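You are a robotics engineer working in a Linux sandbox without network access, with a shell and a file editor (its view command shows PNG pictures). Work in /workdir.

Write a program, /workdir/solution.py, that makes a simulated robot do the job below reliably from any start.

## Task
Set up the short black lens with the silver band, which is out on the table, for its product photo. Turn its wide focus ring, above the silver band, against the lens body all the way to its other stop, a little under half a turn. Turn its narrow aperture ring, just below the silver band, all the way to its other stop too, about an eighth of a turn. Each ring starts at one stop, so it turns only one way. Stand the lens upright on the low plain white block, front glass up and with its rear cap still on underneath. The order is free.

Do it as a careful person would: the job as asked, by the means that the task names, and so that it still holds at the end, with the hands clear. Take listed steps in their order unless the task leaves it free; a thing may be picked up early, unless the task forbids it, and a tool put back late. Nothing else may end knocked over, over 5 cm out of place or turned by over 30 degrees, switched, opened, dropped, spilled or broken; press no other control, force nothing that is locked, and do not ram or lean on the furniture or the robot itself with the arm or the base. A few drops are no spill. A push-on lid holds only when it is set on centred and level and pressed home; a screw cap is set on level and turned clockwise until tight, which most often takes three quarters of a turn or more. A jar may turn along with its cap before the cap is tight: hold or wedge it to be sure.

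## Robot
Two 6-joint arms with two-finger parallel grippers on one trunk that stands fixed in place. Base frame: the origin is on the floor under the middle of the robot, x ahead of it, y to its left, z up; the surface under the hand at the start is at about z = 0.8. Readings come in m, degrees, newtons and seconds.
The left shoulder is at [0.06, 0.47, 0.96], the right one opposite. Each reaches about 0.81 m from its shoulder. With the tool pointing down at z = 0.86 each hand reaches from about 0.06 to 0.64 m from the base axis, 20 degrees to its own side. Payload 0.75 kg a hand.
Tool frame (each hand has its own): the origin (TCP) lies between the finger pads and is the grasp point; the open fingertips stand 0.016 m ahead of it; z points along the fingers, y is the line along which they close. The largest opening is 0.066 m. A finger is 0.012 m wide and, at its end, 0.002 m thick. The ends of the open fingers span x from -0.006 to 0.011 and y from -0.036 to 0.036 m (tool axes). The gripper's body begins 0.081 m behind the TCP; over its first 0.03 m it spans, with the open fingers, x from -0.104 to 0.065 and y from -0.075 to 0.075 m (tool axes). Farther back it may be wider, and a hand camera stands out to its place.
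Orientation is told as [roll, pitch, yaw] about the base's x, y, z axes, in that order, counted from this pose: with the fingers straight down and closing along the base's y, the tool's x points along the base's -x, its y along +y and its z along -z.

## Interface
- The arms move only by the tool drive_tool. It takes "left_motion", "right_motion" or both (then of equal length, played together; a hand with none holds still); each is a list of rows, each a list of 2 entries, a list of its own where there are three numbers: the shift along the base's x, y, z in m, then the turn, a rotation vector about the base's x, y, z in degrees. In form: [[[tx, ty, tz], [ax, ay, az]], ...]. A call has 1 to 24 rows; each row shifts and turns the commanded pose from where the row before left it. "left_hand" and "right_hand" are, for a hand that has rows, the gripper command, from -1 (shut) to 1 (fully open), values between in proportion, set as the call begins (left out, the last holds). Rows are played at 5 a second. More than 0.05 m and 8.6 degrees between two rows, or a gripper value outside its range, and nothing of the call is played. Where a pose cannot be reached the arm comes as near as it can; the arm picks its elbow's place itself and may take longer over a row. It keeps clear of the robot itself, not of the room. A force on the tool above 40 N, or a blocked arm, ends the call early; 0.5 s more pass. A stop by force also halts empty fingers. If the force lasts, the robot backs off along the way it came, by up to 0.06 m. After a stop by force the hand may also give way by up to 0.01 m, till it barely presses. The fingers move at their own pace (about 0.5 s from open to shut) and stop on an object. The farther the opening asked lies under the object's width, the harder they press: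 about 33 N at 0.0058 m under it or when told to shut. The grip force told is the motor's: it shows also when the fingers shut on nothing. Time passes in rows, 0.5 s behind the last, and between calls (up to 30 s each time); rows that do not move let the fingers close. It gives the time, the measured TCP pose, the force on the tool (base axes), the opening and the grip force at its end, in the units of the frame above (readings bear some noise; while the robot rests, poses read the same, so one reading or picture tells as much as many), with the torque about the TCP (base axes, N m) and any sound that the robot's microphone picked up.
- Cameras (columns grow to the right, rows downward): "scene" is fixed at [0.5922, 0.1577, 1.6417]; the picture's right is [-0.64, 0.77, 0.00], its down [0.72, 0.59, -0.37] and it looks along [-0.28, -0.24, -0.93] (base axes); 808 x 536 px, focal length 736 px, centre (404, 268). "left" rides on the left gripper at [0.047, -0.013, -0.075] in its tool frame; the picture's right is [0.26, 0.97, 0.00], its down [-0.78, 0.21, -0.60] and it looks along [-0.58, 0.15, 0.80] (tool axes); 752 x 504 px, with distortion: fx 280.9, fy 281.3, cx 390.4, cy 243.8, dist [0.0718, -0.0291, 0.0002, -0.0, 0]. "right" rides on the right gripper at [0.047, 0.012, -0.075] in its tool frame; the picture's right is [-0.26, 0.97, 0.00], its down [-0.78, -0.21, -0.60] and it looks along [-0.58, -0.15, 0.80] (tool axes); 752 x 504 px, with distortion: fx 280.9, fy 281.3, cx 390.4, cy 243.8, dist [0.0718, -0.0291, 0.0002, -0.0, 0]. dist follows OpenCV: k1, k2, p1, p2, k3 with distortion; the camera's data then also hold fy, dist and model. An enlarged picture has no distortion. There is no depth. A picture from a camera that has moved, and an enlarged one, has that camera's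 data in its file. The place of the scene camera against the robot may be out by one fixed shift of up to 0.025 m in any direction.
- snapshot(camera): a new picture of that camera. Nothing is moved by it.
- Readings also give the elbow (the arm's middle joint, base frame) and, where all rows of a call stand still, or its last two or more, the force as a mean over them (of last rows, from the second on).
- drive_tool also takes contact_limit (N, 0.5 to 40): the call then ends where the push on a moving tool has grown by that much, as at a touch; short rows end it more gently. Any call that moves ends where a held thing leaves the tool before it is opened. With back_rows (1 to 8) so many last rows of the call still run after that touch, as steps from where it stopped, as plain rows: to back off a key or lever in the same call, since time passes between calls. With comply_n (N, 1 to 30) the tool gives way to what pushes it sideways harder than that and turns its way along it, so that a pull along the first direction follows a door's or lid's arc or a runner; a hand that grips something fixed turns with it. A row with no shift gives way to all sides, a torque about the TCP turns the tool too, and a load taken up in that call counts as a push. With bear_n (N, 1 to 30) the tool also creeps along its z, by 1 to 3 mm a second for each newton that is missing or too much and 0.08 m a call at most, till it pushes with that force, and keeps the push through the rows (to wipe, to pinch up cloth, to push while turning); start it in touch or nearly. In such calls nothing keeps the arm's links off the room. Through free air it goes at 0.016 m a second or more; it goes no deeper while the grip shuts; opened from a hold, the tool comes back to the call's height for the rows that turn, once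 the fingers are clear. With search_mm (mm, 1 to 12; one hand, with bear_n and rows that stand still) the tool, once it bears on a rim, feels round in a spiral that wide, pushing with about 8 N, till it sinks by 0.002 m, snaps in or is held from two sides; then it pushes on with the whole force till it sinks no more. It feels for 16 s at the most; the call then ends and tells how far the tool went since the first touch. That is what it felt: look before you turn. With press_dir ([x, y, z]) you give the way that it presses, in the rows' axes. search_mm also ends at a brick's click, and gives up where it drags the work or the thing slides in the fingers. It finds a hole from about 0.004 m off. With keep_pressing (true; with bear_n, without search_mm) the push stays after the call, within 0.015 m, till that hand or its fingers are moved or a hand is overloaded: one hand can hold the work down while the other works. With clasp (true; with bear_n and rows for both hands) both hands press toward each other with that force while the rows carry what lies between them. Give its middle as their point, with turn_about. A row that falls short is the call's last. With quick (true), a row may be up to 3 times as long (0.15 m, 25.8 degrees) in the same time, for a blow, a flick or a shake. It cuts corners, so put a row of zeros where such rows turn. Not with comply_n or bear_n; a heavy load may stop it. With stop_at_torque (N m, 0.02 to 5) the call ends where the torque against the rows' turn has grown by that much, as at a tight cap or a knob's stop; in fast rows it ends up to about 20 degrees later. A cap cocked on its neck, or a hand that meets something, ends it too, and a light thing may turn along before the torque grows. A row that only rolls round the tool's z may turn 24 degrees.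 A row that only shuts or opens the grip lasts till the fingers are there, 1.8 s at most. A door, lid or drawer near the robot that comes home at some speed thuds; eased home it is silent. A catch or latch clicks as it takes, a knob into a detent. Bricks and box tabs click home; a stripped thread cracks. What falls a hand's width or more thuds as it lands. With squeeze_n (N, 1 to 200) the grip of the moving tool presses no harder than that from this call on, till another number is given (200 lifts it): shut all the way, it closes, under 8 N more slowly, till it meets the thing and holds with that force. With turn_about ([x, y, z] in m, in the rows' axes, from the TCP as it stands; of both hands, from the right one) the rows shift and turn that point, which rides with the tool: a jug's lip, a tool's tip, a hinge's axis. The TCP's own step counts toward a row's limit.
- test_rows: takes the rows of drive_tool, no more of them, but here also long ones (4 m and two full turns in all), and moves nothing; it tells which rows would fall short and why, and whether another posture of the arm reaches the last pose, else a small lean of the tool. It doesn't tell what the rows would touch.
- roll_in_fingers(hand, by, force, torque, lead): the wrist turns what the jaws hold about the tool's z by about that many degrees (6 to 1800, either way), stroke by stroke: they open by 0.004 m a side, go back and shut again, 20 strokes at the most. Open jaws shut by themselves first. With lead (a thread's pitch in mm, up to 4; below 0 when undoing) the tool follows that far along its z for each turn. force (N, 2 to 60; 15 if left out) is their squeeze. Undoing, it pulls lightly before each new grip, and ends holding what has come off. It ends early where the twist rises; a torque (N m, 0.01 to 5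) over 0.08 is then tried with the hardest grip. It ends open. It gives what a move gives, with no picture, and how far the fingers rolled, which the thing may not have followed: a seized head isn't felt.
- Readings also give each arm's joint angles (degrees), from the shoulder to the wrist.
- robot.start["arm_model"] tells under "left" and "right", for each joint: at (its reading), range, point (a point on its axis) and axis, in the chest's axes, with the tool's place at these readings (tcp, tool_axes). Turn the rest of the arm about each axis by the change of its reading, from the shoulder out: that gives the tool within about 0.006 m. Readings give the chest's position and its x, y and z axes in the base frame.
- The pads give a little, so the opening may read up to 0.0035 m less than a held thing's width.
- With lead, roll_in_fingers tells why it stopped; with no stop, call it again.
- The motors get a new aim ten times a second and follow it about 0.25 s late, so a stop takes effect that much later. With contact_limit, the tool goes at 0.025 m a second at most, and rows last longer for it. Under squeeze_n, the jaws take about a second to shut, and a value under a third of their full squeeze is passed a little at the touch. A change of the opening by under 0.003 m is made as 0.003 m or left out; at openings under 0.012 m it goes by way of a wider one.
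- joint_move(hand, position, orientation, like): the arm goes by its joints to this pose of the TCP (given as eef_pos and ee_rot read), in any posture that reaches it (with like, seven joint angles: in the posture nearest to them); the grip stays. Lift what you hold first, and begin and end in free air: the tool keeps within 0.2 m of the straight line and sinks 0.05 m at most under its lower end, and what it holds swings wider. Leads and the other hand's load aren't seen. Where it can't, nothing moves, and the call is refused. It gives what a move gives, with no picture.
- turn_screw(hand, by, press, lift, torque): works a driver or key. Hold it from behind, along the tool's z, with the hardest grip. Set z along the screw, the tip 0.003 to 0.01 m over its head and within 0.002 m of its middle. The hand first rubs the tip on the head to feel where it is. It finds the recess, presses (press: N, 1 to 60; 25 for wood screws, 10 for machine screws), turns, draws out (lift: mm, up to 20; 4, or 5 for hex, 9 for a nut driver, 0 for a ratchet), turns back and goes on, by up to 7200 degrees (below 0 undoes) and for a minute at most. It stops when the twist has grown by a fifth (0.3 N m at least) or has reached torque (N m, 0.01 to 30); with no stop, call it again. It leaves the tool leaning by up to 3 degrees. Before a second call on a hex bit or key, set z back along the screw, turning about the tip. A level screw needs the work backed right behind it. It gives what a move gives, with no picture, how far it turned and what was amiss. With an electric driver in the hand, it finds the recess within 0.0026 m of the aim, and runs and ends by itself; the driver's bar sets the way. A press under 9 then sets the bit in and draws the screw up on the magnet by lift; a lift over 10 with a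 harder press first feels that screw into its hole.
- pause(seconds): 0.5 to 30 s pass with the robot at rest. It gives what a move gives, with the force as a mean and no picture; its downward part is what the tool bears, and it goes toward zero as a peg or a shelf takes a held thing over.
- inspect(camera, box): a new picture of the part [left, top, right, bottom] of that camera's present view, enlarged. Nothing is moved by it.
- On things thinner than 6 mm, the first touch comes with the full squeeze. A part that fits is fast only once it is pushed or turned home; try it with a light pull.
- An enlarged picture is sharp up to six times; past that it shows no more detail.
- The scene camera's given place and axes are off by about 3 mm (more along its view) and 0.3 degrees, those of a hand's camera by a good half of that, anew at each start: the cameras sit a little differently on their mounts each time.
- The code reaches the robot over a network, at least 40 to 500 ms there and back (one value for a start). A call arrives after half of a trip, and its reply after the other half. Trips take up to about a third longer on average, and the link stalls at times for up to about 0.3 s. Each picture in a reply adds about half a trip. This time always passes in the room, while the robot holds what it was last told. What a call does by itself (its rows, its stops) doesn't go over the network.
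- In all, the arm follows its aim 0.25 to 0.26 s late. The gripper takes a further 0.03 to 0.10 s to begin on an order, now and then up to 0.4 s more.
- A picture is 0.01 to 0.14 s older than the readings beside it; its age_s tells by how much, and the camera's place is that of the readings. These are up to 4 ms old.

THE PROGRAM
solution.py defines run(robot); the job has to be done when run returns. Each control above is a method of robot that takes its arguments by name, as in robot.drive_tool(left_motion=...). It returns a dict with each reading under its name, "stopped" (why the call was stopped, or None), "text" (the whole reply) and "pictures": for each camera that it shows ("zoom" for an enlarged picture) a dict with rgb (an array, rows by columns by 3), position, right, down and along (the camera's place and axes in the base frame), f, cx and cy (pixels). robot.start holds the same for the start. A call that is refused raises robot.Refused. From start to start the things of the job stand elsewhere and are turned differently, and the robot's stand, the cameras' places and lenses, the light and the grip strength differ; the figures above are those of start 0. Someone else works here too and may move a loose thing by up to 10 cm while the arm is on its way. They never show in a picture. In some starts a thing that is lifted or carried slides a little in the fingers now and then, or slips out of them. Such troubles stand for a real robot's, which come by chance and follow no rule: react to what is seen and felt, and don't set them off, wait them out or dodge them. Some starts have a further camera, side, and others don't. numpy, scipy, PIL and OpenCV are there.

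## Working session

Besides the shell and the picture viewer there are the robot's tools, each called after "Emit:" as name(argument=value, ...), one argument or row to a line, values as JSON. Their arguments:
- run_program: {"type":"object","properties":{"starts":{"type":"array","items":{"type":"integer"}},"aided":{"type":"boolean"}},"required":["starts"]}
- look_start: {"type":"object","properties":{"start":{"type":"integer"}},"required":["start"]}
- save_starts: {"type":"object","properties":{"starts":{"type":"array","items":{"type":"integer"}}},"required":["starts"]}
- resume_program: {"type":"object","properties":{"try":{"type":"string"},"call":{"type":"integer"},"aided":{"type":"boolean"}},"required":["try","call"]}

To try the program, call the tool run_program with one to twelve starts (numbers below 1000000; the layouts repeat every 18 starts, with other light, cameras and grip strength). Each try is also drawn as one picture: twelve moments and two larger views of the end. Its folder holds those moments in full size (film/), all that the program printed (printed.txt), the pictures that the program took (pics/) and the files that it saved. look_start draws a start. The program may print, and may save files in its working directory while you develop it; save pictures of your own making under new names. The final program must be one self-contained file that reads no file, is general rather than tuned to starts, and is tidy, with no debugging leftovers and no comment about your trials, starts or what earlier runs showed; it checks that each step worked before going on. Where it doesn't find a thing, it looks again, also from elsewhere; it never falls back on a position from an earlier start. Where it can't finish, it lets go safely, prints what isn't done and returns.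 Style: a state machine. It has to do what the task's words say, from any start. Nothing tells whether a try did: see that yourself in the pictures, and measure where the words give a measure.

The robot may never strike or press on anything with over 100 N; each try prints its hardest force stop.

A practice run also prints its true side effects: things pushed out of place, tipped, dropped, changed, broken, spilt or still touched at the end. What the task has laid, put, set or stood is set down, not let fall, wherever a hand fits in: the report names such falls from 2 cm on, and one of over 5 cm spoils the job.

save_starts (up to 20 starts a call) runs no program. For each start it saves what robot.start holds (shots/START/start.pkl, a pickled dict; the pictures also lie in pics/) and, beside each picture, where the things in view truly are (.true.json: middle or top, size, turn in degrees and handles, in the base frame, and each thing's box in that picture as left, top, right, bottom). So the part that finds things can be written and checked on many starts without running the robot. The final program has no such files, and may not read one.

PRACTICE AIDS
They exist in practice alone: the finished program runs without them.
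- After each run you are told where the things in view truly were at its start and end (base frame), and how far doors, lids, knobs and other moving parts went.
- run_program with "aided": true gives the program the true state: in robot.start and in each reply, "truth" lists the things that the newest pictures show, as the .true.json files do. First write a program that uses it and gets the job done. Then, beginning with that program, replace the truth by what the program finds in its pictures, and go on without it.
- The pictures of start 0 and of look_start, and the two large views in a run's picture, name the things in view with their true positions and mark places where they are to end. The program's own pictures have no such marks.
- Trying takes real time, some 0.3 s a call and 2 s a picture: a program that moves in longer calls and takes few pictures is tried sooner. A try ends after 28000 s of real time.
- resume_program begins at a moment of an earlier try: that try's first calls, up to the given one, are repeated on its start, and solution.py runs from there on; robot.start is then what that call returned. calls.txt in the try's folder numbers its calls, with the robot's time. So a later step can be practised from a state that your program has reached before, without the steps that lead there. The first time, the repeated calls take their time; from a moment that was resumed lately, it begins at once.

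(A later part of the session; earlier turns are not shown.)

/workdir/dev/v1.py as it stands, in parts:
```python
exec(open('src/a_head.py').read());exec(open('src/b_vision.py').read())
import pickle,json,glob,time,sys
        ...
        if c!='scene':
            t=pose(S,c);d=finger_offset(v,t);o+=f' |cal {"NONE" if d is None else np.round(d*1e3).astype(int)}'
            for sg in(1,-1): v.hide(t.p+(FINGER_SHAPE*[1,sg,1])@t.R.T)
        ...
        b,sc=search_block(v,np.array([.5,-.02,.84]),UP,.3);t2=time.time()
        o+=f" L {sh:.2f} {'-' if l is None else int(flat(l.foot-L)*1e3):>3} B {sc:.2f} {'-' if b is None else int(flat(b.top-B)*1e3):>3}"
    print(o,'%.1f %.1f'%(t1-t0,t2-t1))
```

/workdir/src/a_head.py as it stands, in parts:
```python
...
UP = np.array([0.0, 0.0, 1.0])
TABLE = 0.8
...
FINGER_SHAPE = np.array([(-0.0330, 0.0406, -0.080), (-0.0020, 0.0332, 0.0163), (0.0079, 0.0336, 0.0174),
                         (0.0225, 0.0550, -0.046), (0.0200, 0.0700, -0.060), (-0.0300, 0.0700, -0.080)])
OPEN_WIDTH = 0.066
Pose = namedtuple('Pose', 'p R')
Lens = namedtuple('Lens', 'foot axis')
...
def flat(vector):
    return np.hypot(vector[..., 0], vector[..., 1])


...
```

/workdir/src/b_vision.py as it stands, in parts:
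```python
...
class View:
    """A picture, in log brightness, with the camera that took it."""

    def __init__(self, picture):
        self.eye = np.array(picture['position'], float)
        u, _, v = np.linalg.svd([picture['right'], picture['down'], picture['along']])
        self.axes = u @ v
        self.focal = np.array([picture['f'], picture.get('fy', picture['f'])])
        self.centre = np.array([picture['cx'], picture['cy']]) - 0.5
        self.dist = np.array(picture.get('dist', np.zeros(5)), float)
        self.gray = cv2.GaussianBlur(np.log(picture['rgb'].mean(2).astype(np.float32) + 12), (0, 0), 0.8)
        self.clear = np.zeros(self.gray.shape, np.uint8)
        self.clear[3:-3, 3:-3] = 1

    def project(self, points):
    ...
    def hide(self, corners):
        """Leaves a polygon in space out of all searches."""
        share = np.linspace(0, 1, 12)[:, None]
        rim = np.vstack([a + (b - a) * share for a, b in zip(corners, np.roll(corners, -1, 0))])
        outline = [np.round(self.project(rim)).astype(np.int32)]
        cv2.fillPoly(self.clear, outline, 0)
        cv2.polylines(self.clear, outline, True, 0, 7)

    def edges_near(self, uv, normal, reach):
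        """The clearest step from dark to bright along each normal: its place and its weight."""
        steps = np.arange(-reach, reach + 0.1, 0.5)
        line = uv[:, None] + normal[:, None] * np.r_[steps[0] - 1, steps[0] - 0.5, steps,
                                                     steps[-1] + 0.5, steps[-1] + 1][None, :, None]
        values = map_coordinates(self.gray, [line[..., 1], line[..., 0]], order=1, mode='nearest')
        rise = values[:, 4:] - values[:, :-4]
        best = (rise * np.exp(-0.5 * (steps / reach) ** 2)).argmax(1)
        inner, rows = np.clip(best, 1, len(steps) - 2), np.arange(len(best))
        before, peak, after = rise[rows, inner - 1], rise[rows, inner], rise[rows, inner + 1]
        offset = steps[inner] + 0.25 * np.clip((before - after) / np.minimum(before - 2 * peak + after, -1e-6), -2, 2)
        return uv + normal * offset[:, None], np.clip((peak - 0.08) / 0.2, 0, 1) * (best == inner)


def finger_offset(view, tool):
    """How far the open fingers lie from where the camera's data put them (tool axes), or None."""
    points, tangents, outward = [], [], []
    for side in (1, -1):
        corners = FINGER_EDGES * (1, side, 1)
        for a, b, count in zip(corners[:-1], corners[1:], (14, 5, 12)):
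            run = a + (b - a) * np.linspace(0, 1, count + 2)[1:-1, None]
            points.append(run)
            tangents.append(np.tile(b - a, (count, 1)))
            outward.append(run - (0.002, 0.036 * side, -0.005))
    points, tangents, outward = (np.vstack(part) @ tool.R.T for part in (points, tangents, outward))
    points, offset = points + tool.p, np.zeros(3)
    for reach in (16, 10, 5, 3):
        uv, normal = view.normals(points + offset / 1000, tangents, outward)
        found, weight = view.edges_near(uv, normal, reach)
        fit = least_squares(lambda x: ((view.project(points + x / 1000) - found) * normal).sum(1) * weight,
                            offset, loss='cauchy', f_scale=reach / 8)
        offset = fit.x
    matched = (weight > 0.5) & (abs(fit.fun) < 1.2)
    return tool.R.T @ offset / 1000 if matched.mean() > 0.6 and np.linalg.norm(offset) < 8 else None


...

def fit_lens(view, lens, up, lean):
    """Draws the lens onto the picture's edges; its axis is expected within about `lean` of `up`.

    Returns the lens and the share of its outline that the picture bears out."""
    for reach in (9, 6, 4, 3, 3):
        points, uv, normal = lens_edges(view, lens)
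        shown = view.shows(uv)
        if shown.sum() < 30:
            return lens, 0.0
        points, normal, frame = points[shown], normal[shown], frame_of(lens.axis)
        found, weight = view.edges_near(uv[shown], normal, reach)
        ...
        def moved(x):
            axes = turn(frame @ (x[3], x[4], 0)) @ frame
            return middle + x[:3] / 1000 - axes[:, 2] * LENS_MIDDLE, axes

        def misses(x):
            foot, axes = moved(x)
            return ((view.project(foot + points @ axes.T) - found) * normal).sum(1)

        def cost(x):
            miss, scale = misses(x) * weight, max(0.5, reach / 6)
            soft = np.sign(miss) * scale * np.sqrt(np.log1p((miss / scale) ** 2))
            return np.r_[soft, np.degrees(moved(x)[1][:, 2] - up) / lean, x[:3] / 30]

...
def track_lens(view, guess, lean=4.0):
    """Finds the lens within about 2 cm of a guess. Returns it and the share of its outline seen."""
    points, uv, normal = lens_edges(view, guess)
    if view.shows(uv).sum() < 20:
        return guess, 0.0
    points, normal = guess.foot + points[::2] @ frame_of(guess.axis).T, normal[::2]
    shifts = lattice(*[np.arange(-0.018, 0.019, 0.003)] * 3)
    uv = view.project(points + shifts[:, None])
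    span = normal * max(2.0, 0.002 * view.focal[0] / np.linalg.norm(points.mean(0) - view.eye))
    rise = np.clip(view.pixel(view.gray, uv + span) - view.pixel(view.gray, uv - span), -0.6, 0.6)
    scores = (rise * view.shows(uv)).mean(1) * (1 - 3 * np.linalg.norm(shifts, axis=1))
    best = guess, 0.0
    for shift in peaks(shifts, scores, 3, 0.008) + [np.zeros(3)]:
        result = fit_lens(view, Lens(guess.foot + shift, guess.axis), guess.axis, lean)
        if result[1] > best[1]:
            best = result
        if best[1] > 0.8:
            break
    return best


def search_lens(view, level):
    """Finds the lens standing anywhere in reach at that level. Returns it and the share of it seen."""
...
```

View /tmp/a.png

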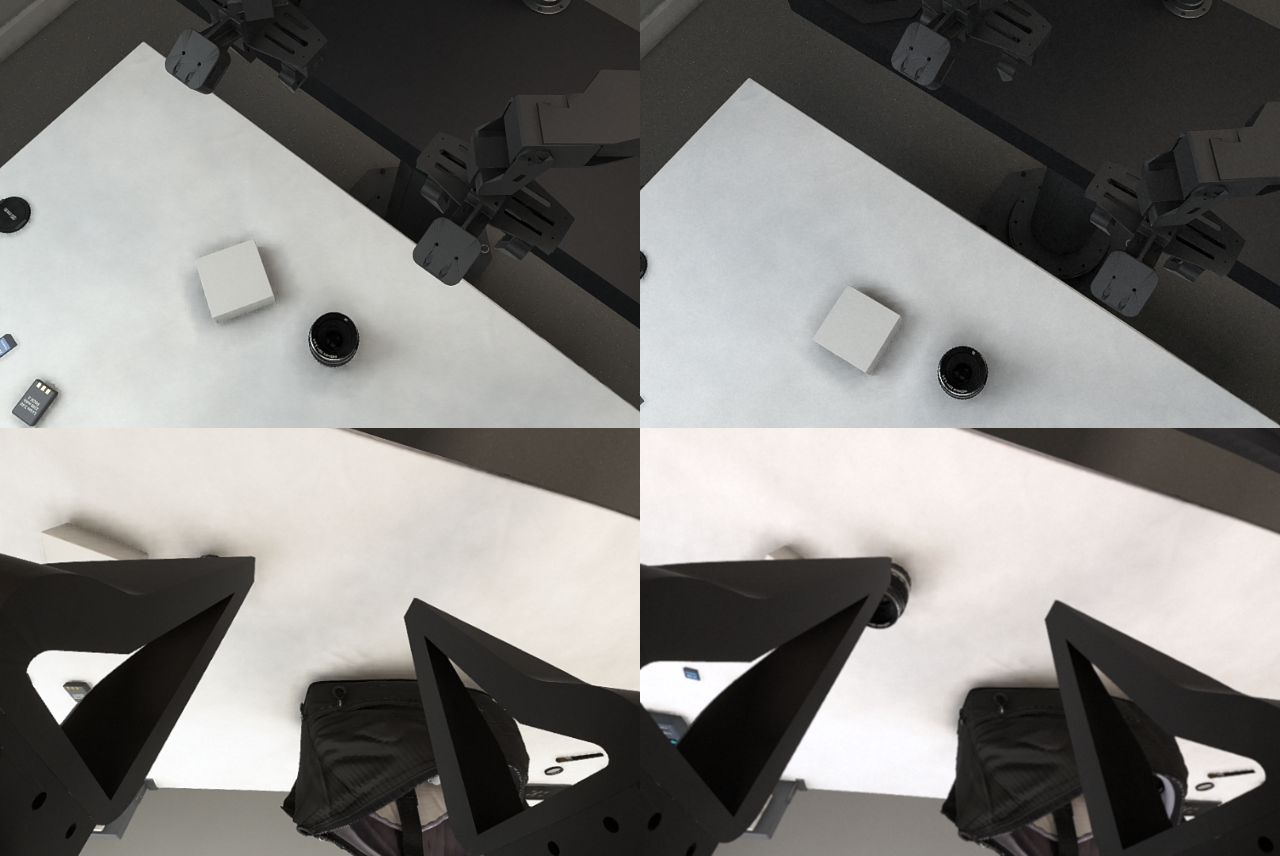

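```bash
cd /workdir; python3 - <<'E'
s=open('src/b_vision.py').read()
s=s.replace("""        self.gray = cv2.GaussianBlur(np.log(picture['rgb'].mean(2).astype(np.float32) + 12), (0, 0), 0.8)
""","""        self.light = cv2.GaussianBlur(picture['rgb'].mean(2).astype(np.float32) + 12, (0, 0), 0.8)
        self.gray = np.log(self.light)
""")
s=s.replace('"""A picture, in log brightness, with the camera that took it."""','"""A picture, as brightness and its logarithm, with the camera that took it."""')
s=s.replace("""        values = map_coordinates(self.gray, [line[..., 1], line[..., 0]], order=1, mode='nearest')
        rise = values[:, 4:] - values[:, :-4]
""","""        values = map_coordinates(self.light, [line[..., 1], line[..., 0]], order=1, mode='nearest')
        rise = (values[:, 4:] - values[:, :-4]) / values.mean(1)[:, None]
""")
s=s.replace('''    """How far the open fingers lie from where the camera's data put them (tool axes), or None."""''',
'''    """How far the open fingers lie from where the camera's data put them (tool axes).

    Returns that and the share of their edges that the picture bears out."""''')
s=s.replace("""    return tool.R.T @ offset / 1000 if matched.mean() > 0.6 and np.linalg.norm(offset) < 8 else None""",
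"""    return tool.R.T @ offset / 1000, matched.mean() * (np.linalg.norm(offset) < 8)""")
s=s.replace('''def fit_lens(view, lens, up, lean):
    """Draws the lens onto the picture's edges; its axis is expected within about `lean` of `up`.
''','''def fit_lens(view, lens, guess, lean):
    """Draws the lens onto the picture's edges; its axis is expected within about `lean` of the guess's.
''')
s=s.replace("""            return np.r_[soft, np.degrees(moved(x)[1][:, 2] - up) / lean, x[:3] / 30]""",
"""            foot, axes = moved(x)
            return np.r_[soft, np.degrees(axes[:, 2] - guess.axis) / lean, (foot - guess.foot) / 0.015]""")
s=s.replace("guess.axis), guess.axis, lean)","guess.axis), guess, lean)")
open('src/b_vision.py','w').write(s)
s=open('dev/v1.py').read()
s=s.replace("""d=finger_offset(v,t);o+=f' |cal {"NONE" if d is None else np.round(d*1e3).astype(int)}'""","""d,q=finger_offset(v,t);o+=f' |cal {d*1e3} {q:.2f}'""")
s=s.replace("""int(flat(l.foot-L)*1e3):>3} B""","""int(flat(l.foot-L)*1e3):>3} {'-' if l is None else int((l.foot-L)[2]*1e3):>3} B""")
open('dev/v1.py','w').write(s)
E
python3 dev/v1.py
```

```text
 0 L 1.00  12   5 B 0.93   7 |cal [ 0.4 -0.3 -1.9] 1.00 L 0.96   5   2 B 0.17 353 |cal [-0.2  0.3 -2.2] 0.98 L 0.43 273   3 B 0.26  17 1.9 0.6
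 1 L 0.81  10  -6 B 1.00  13 |cal [-0.4 -1.   1.8] 0.77 L 0.93   5  -6 B 0.19 344 |cal [-0.3 -1.1 -1.4] 1.00 L 0.47 363   0 B 0.39  27 1.5 0.5
 2 L 0.86  18 -37 B 0.96  16 |cal [1.8 0.1 0.1] 0.82 L 0.93   5   3 B 0.27   5 |cal [ 0.9 -1.8 -1.1] 1.00 L 0.86  28 -16 B 0.67  27 0.1 0.5
 3 L 0.89   7  12 B 0.94  11 |cal [0.3 0.9 1.7] 0.77 L 0.90  13  -2 B 0.18 158 |cal [-1.6 -1.4  2.9] 0.73 L 0.35 197  -7 B 0.62  15 1.3 0.5
 4 L 0.91   8   2 B 0.76   8 |cal [ 3.  -0.1 -0.2] 0.92 L 0.90  21 -14 B 0.15 124 |cal [ 1.2  0.4 -2. ] 0.98 L 0.19 336   0 B 0.51   6 1.7 0.5
 5 L 0.94  12   9 B 1.00  10 |cal [-0.4 -0.9  1. ] 1.00 L 0.97   5  -3 B 0.17 397 |cal [ 0.6 -1.3 -3.5] 1.00 L 0.68 295  -1 B 0.53  22 1.4 0.5
 6 L 0.91  13   3 B 0.94  13 |cal [ 1.1 -0.9 -2.3] 0.87 L 0.94  21   6 B 0.18 305 |cal [-1.  -1.3 -0. ] 1.00 L 0.42 329   3 B 0.22   3 1.2 0.5
 7 L 0.72   7 -38 B 0.81  14 |cal [-0.4  0.3  1.1] 0.87 L 0.87  11   3 B 0.17 365 |cal [ 1.   2.1 -0.9] 0.76 L 0.25 364 -12 B 0.60  28 1.8 0.7
 8 L 0.89  12   9 B 1.00  15 |cal [ 1.  -0.7  0.5] 0.81 L 0.77  11   0 B 0.27  43 |cal [ 1.8 -0.7  1.6] 0.85 L 0.00   -   - B 0.65  22 0.0 0.7
 9 L 0.84  12  14 B 0.94  11 |cal [ 0.8 -0.1 -0.1] 0.89 L 0.38 270  30 B 0.16 134 |cal [0.6 0.5 0.4] 1.00 L 0.46 316   2 B 0.41   7 2.7 0.7
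10 L 0.91  10   8 B 0.65  12 |cal [-0.4  0.3  0.5] 0.74 L 0.87  35  -2 B 0.52  42 |cal [-0.5 -2.8 -2.6] 0.98 L 0.33 134 -13 B 0.25  16 2.1 0.6
11 L 0.90  16   3 B 0.64  17 |cal [ 1.1 -0.4 -0.9] 0.98 L 0.94   7  -5 B 0.15 324 |cal [-2.2 -3.1  0.5] 1.00 L 0.46 331   1 B 0.45  32 1.9 1.0
12 L 0.91  18   2 B 1.00  16 |cal [ 1.8 -1.1 -3.6] 0.56 L 0.72   0   3 B 0.17 307 |cal [-3.7  1.3 -0.5] 0.95 L 0.00   -   - B 0.47  12 0.0 0.9
13 L 0.94  10   9 B 0.73   9 |cal [1.9 0.3 0. ] 0.94 L 0.97   6   5 B 0.17 351 |cal [-2.4  2.1  0.2] 1.00 L 0.46 312   1 B 0.53  26 1.8 0.7
14 L 0.91   9   8 B 0.99   8 |cal [-0.6 -0.   3. ] 0.82 L 0.94  12   3 B 0.22 344 |cal [-0.1  1.6 -2.8] 0.85 L 0.77  21   1 B 0.56  21 0.4 0.6
15 L 0.97  11   5 B 1.00   9 |cal [ 1.3 -0.2  0.5] 0.98 L 0.94   7   0 B 0.19 361 |cal [-1.2  0.8 -0.1] 0.97 L 0.29 286   2 B 0.53  16 2.1 0.6
16 L 0.93  10   2 B 0.98  11 |cal [-1.4  1.6  2.1] 0.98 L 0.96  14 -11 B 0.20 347 |cal [ 2.9  1.5 -0.9] 0.97 L 0.29 256   7 B 0.53   9 2.3 0.6
17 L 1.00  20   6 B 1.00  19 |cal [ 2.9  0.9 -2.4] 0.87 L 0.96  21  17 B 0.14 314 |cal [-0.3 -0.3 -3.3] 1.00 L 0.26 249   8 B 0.50  19 2.2 0.6
```

```bash
cd /workdir; cat > dev/v2.py <<'E'
exec(open('src/a_head.py').read());exec(open('src/b_vision.py').read())
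import pickle,json,glob,time,sys
np.set_printoptions(precision=1,suppress=True,linewidth=200)
def pose(r,h): return Pose(np.array(r[h+'_eef_pos']),Rotation.from_euler('xyz',r[h+'_ee_rot'],degrees=True).as_matrix()@np.diag([-1.,1,-1]))
S=pickle.load(open(f'shots/5/start.pkl','rb'));v=View(S['pictures']['right']);t=pose(S,'right')
for sg in(1,-1): v.hide(t.p+(FINGER_SHAPE*[1,sg,1])@t.R.T)
l,sh=search_lens(v,TABLE);print(l.foot*1e3,sh,v.project(l.foot),np.linalg.norm(l.foot-v.eye))
L=pickle.load(open('runs/005_start3/log.pkl','rb'));last=L[0][2];rng=np.random.default_rng(0)
cal={h:finger_offset(View(last['pictures'][h]),pose(last,h))[0] for h in('left','right')}
i=0
for n,k,r in L[1:]:
    if n!='snapshot': last=r;continue
    h=k['camera']
    if h=='scene': continue
    i+=1
    v=View(r['pictures'][h]);t=pose(last,h);v.eye-=t.R@cal[h]
    for sg in(1,-1): v.hide(t.p+((FINGER_SHAPE-[0,(OPEN_WIDTH-last[h+'_width'])/2,0])*[1,sg,1])@t.R.T)
    T={x['name']:x for x in r['truth']}
    if 'rear lens cap' not in T: continue
    f=np.array(T['rear lens cap']['centre'])-[0,0,.006]+([-.002,.007,0] if h=='left' else [-.010,.010,-.004])
    o=f'{i:2d} {h:5s}';t0=time.time()
    for j in range(3):
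        l,sh=track_lens(v,Lens(f+rng.uniform(-.012,.012,3),UP),lean=3)
        o+=f' | {(l.foot+l.axis*.085-f-UP*.085)*1e3} {np.degrees(l.axis[:2])} {sh:.2f}'
    print(o,'%.1f'%((time.time()-t0)/3))
E
python3 dev/v2.py
```

```text
[ 250.8 -134.   798.2] 0.6775067750677507 [373.5 -10.2] 0.3204022572788421
 1 left  | [1.6 0.1 1.4] [ 1.1 -1.9] 0.99 | [1.6 0.  1.4] [ 1.1 -2. ] 0.99 | [1.6 0.  1.4] [ 1.1 -2. ] 0.99 0.1
 2 left  | [2.6 0.7 0.3] [ 1.3 -2. ] 0.99 | [2.6 0.7 0.3] [ 1.3 -2. ] 0.99 | [2.6 0.7 0.3] [ 1.3 -2. ] 0.99 0.1
 3 left  | [ 2.9 -0.6  0.5] [ 1.2 -2.1] 0.98 | [ 2.9 -0.6  0.6] [ 1.3 -2.1] 0.98 | [ 2.9 -0.6  0.6] [ 1.2 -2.1] 0.98 0.1
 4 left  | [ 3.2 -1.3  0.9] [ 1.5 -2.5] 0.91 | [ 3.2 -1.3  0.9] [ 1.5 -2.5] 0.91 | [ 3.2 -1.3  0.9] [ 1.5 -2.5] 0.91 0.1
 5 left  | [ 3.6 -2.   1. ] [ 1.8 -1.9] 0.84 | [ 3.5 -2.   1. ] [ 1.7 -1.8] 0.85 | [ 3.5 -2.   1. ] [ 1.7 -1.8] 0.85 0.1
 6 left  | [ 3.5 -2.3  0.8] [ 1.8 -2. ] 0.86 | [ 3.5 -2.3  0.8] [ 1.8 -2. ] 0.86 | [ 3.5 -2.3  0.8] [ 1.8 -2. ] 0.86 0.1
 7 left  | [ 3.6 -1.7  1. ] [ 2.  -1.9] 0.87 | [ 3.6 -1.7  1. ] [ 2.  -1.9] 0.87 | [ 3.6 -1.7  1. ] [ 2.  -1.9] 0.87 0.1
 8 right | [-5.9  1.   7.5] [-0.6 -1. ] 0.76 | [-5.9  1.1  7.5] [-0.6 -1. ] 0.76 | [-5.9  1.   7.5] [-0.6 -1. ] 0.76 0.4
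 9 right | [-4.1  0.4  7.9] [-0.8 -0.9] 0.71 | [-4.1  0.4  7.9] [-0.8 -0.9] 0.71 | [-4.1  0.4  7.9] [-0.8 -0.9] 0.71 0.4
10 right | [-3.5 -0.2  7.3] [-0.9 -0.9] 0.78 | [-3.5 -0.2  7.4] [-0.9 -0.9] 0.78 | [-3.5 -0.2  7.3] [-0.9 -0.9] 0.78 0.4
11 right | [-2.8 -1.5  6.6] [-0.9 -0.8] 0.81 | [-2.8 -1.5  6.6] [-0.9 -0.8] 0.81 | [-2.8 -1.5  6.6] [-0.9 -0.8] 0.81 0.2
12 right | [-2.7 -1.3  7.2] [-0.9 -0.8] 0.80 | [-2.7 -1.3  7.2] [-0.9 -0.8] 0.80 | [-2.7 -1.3  7.2] [-0.9 -0.8] 0.80 0.2
13 right | [-2.8 -1.2  7.3] [-0.6 -1. ] 0.74 | [-2.8 -1.2  7.3] [-0.6 -1. ] 0.75 | [-2.8 -1.2  7.3] [-0.6 -1. ] 0.75 0.5
14 right | [-2.6 -1.3  7.3] [-0.4 -0.8] 0.72 | [-2.7 -1.3  7.3] [-0.4 -0.8] 0.72 | [-2.7 -1.3  7.3] [-0.4 -0.8] 0.72 0.5
15 right | [-2.3 -1.5  6.7] [-0.3 -1.4] 0.71 | [-2.4 -1.6  6.7] [-0.3 -1.5] 0.71 | [-2.4 -1.6  6.7] [-0.3 -1.5] 0.71 0.5
16 right | [-2.9 -1.6  6.6] [-0.6 -1.2] 0.79 | [-2.9 -1.6  6.6] [-0.6 -1.2] 0.79 | [-2.9 -1.6  6.6] [-0.6 -1.2] 0.79 0.6
17 right | [-2.1 -1.1  7. ] [-0.4 -1.2] 0.75 | [-2.1 -1.1  7. ] [-0.4 -1.2] 0.75 | [-2.1 -1.1  7. ] [-0.4 -1.2] 0.75 0.5
18 right | [-3.2 -1.4  6.6] [-0.6 -1.3] 0.76 | [-3.2 -1.4  6.6] [-0.6 -1.3] 0.76 | [-3.2 -1.4  6.6] [-0.6 -1.3] 0.76 0.5
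19 right | [-2.8 -1.5  6.9] [-0.9 -1.7] 0.75 | [-2.8 -1.5  6.9] [-0.9 -1.7] 0.75 | [-2.8 -1.5  6.9] [-0.9 -1.7] 0.75 0.5
20 left  | [ 4.  -3.8  1.1] [ 0.8 -1.8] 0.83 | [ 4.  -3.8  1.1] [ 0.8 -1.8] 0.83 | [ 4.  -3.8  1.1] [ 0.8 -1.8] 0.82 0.1
```

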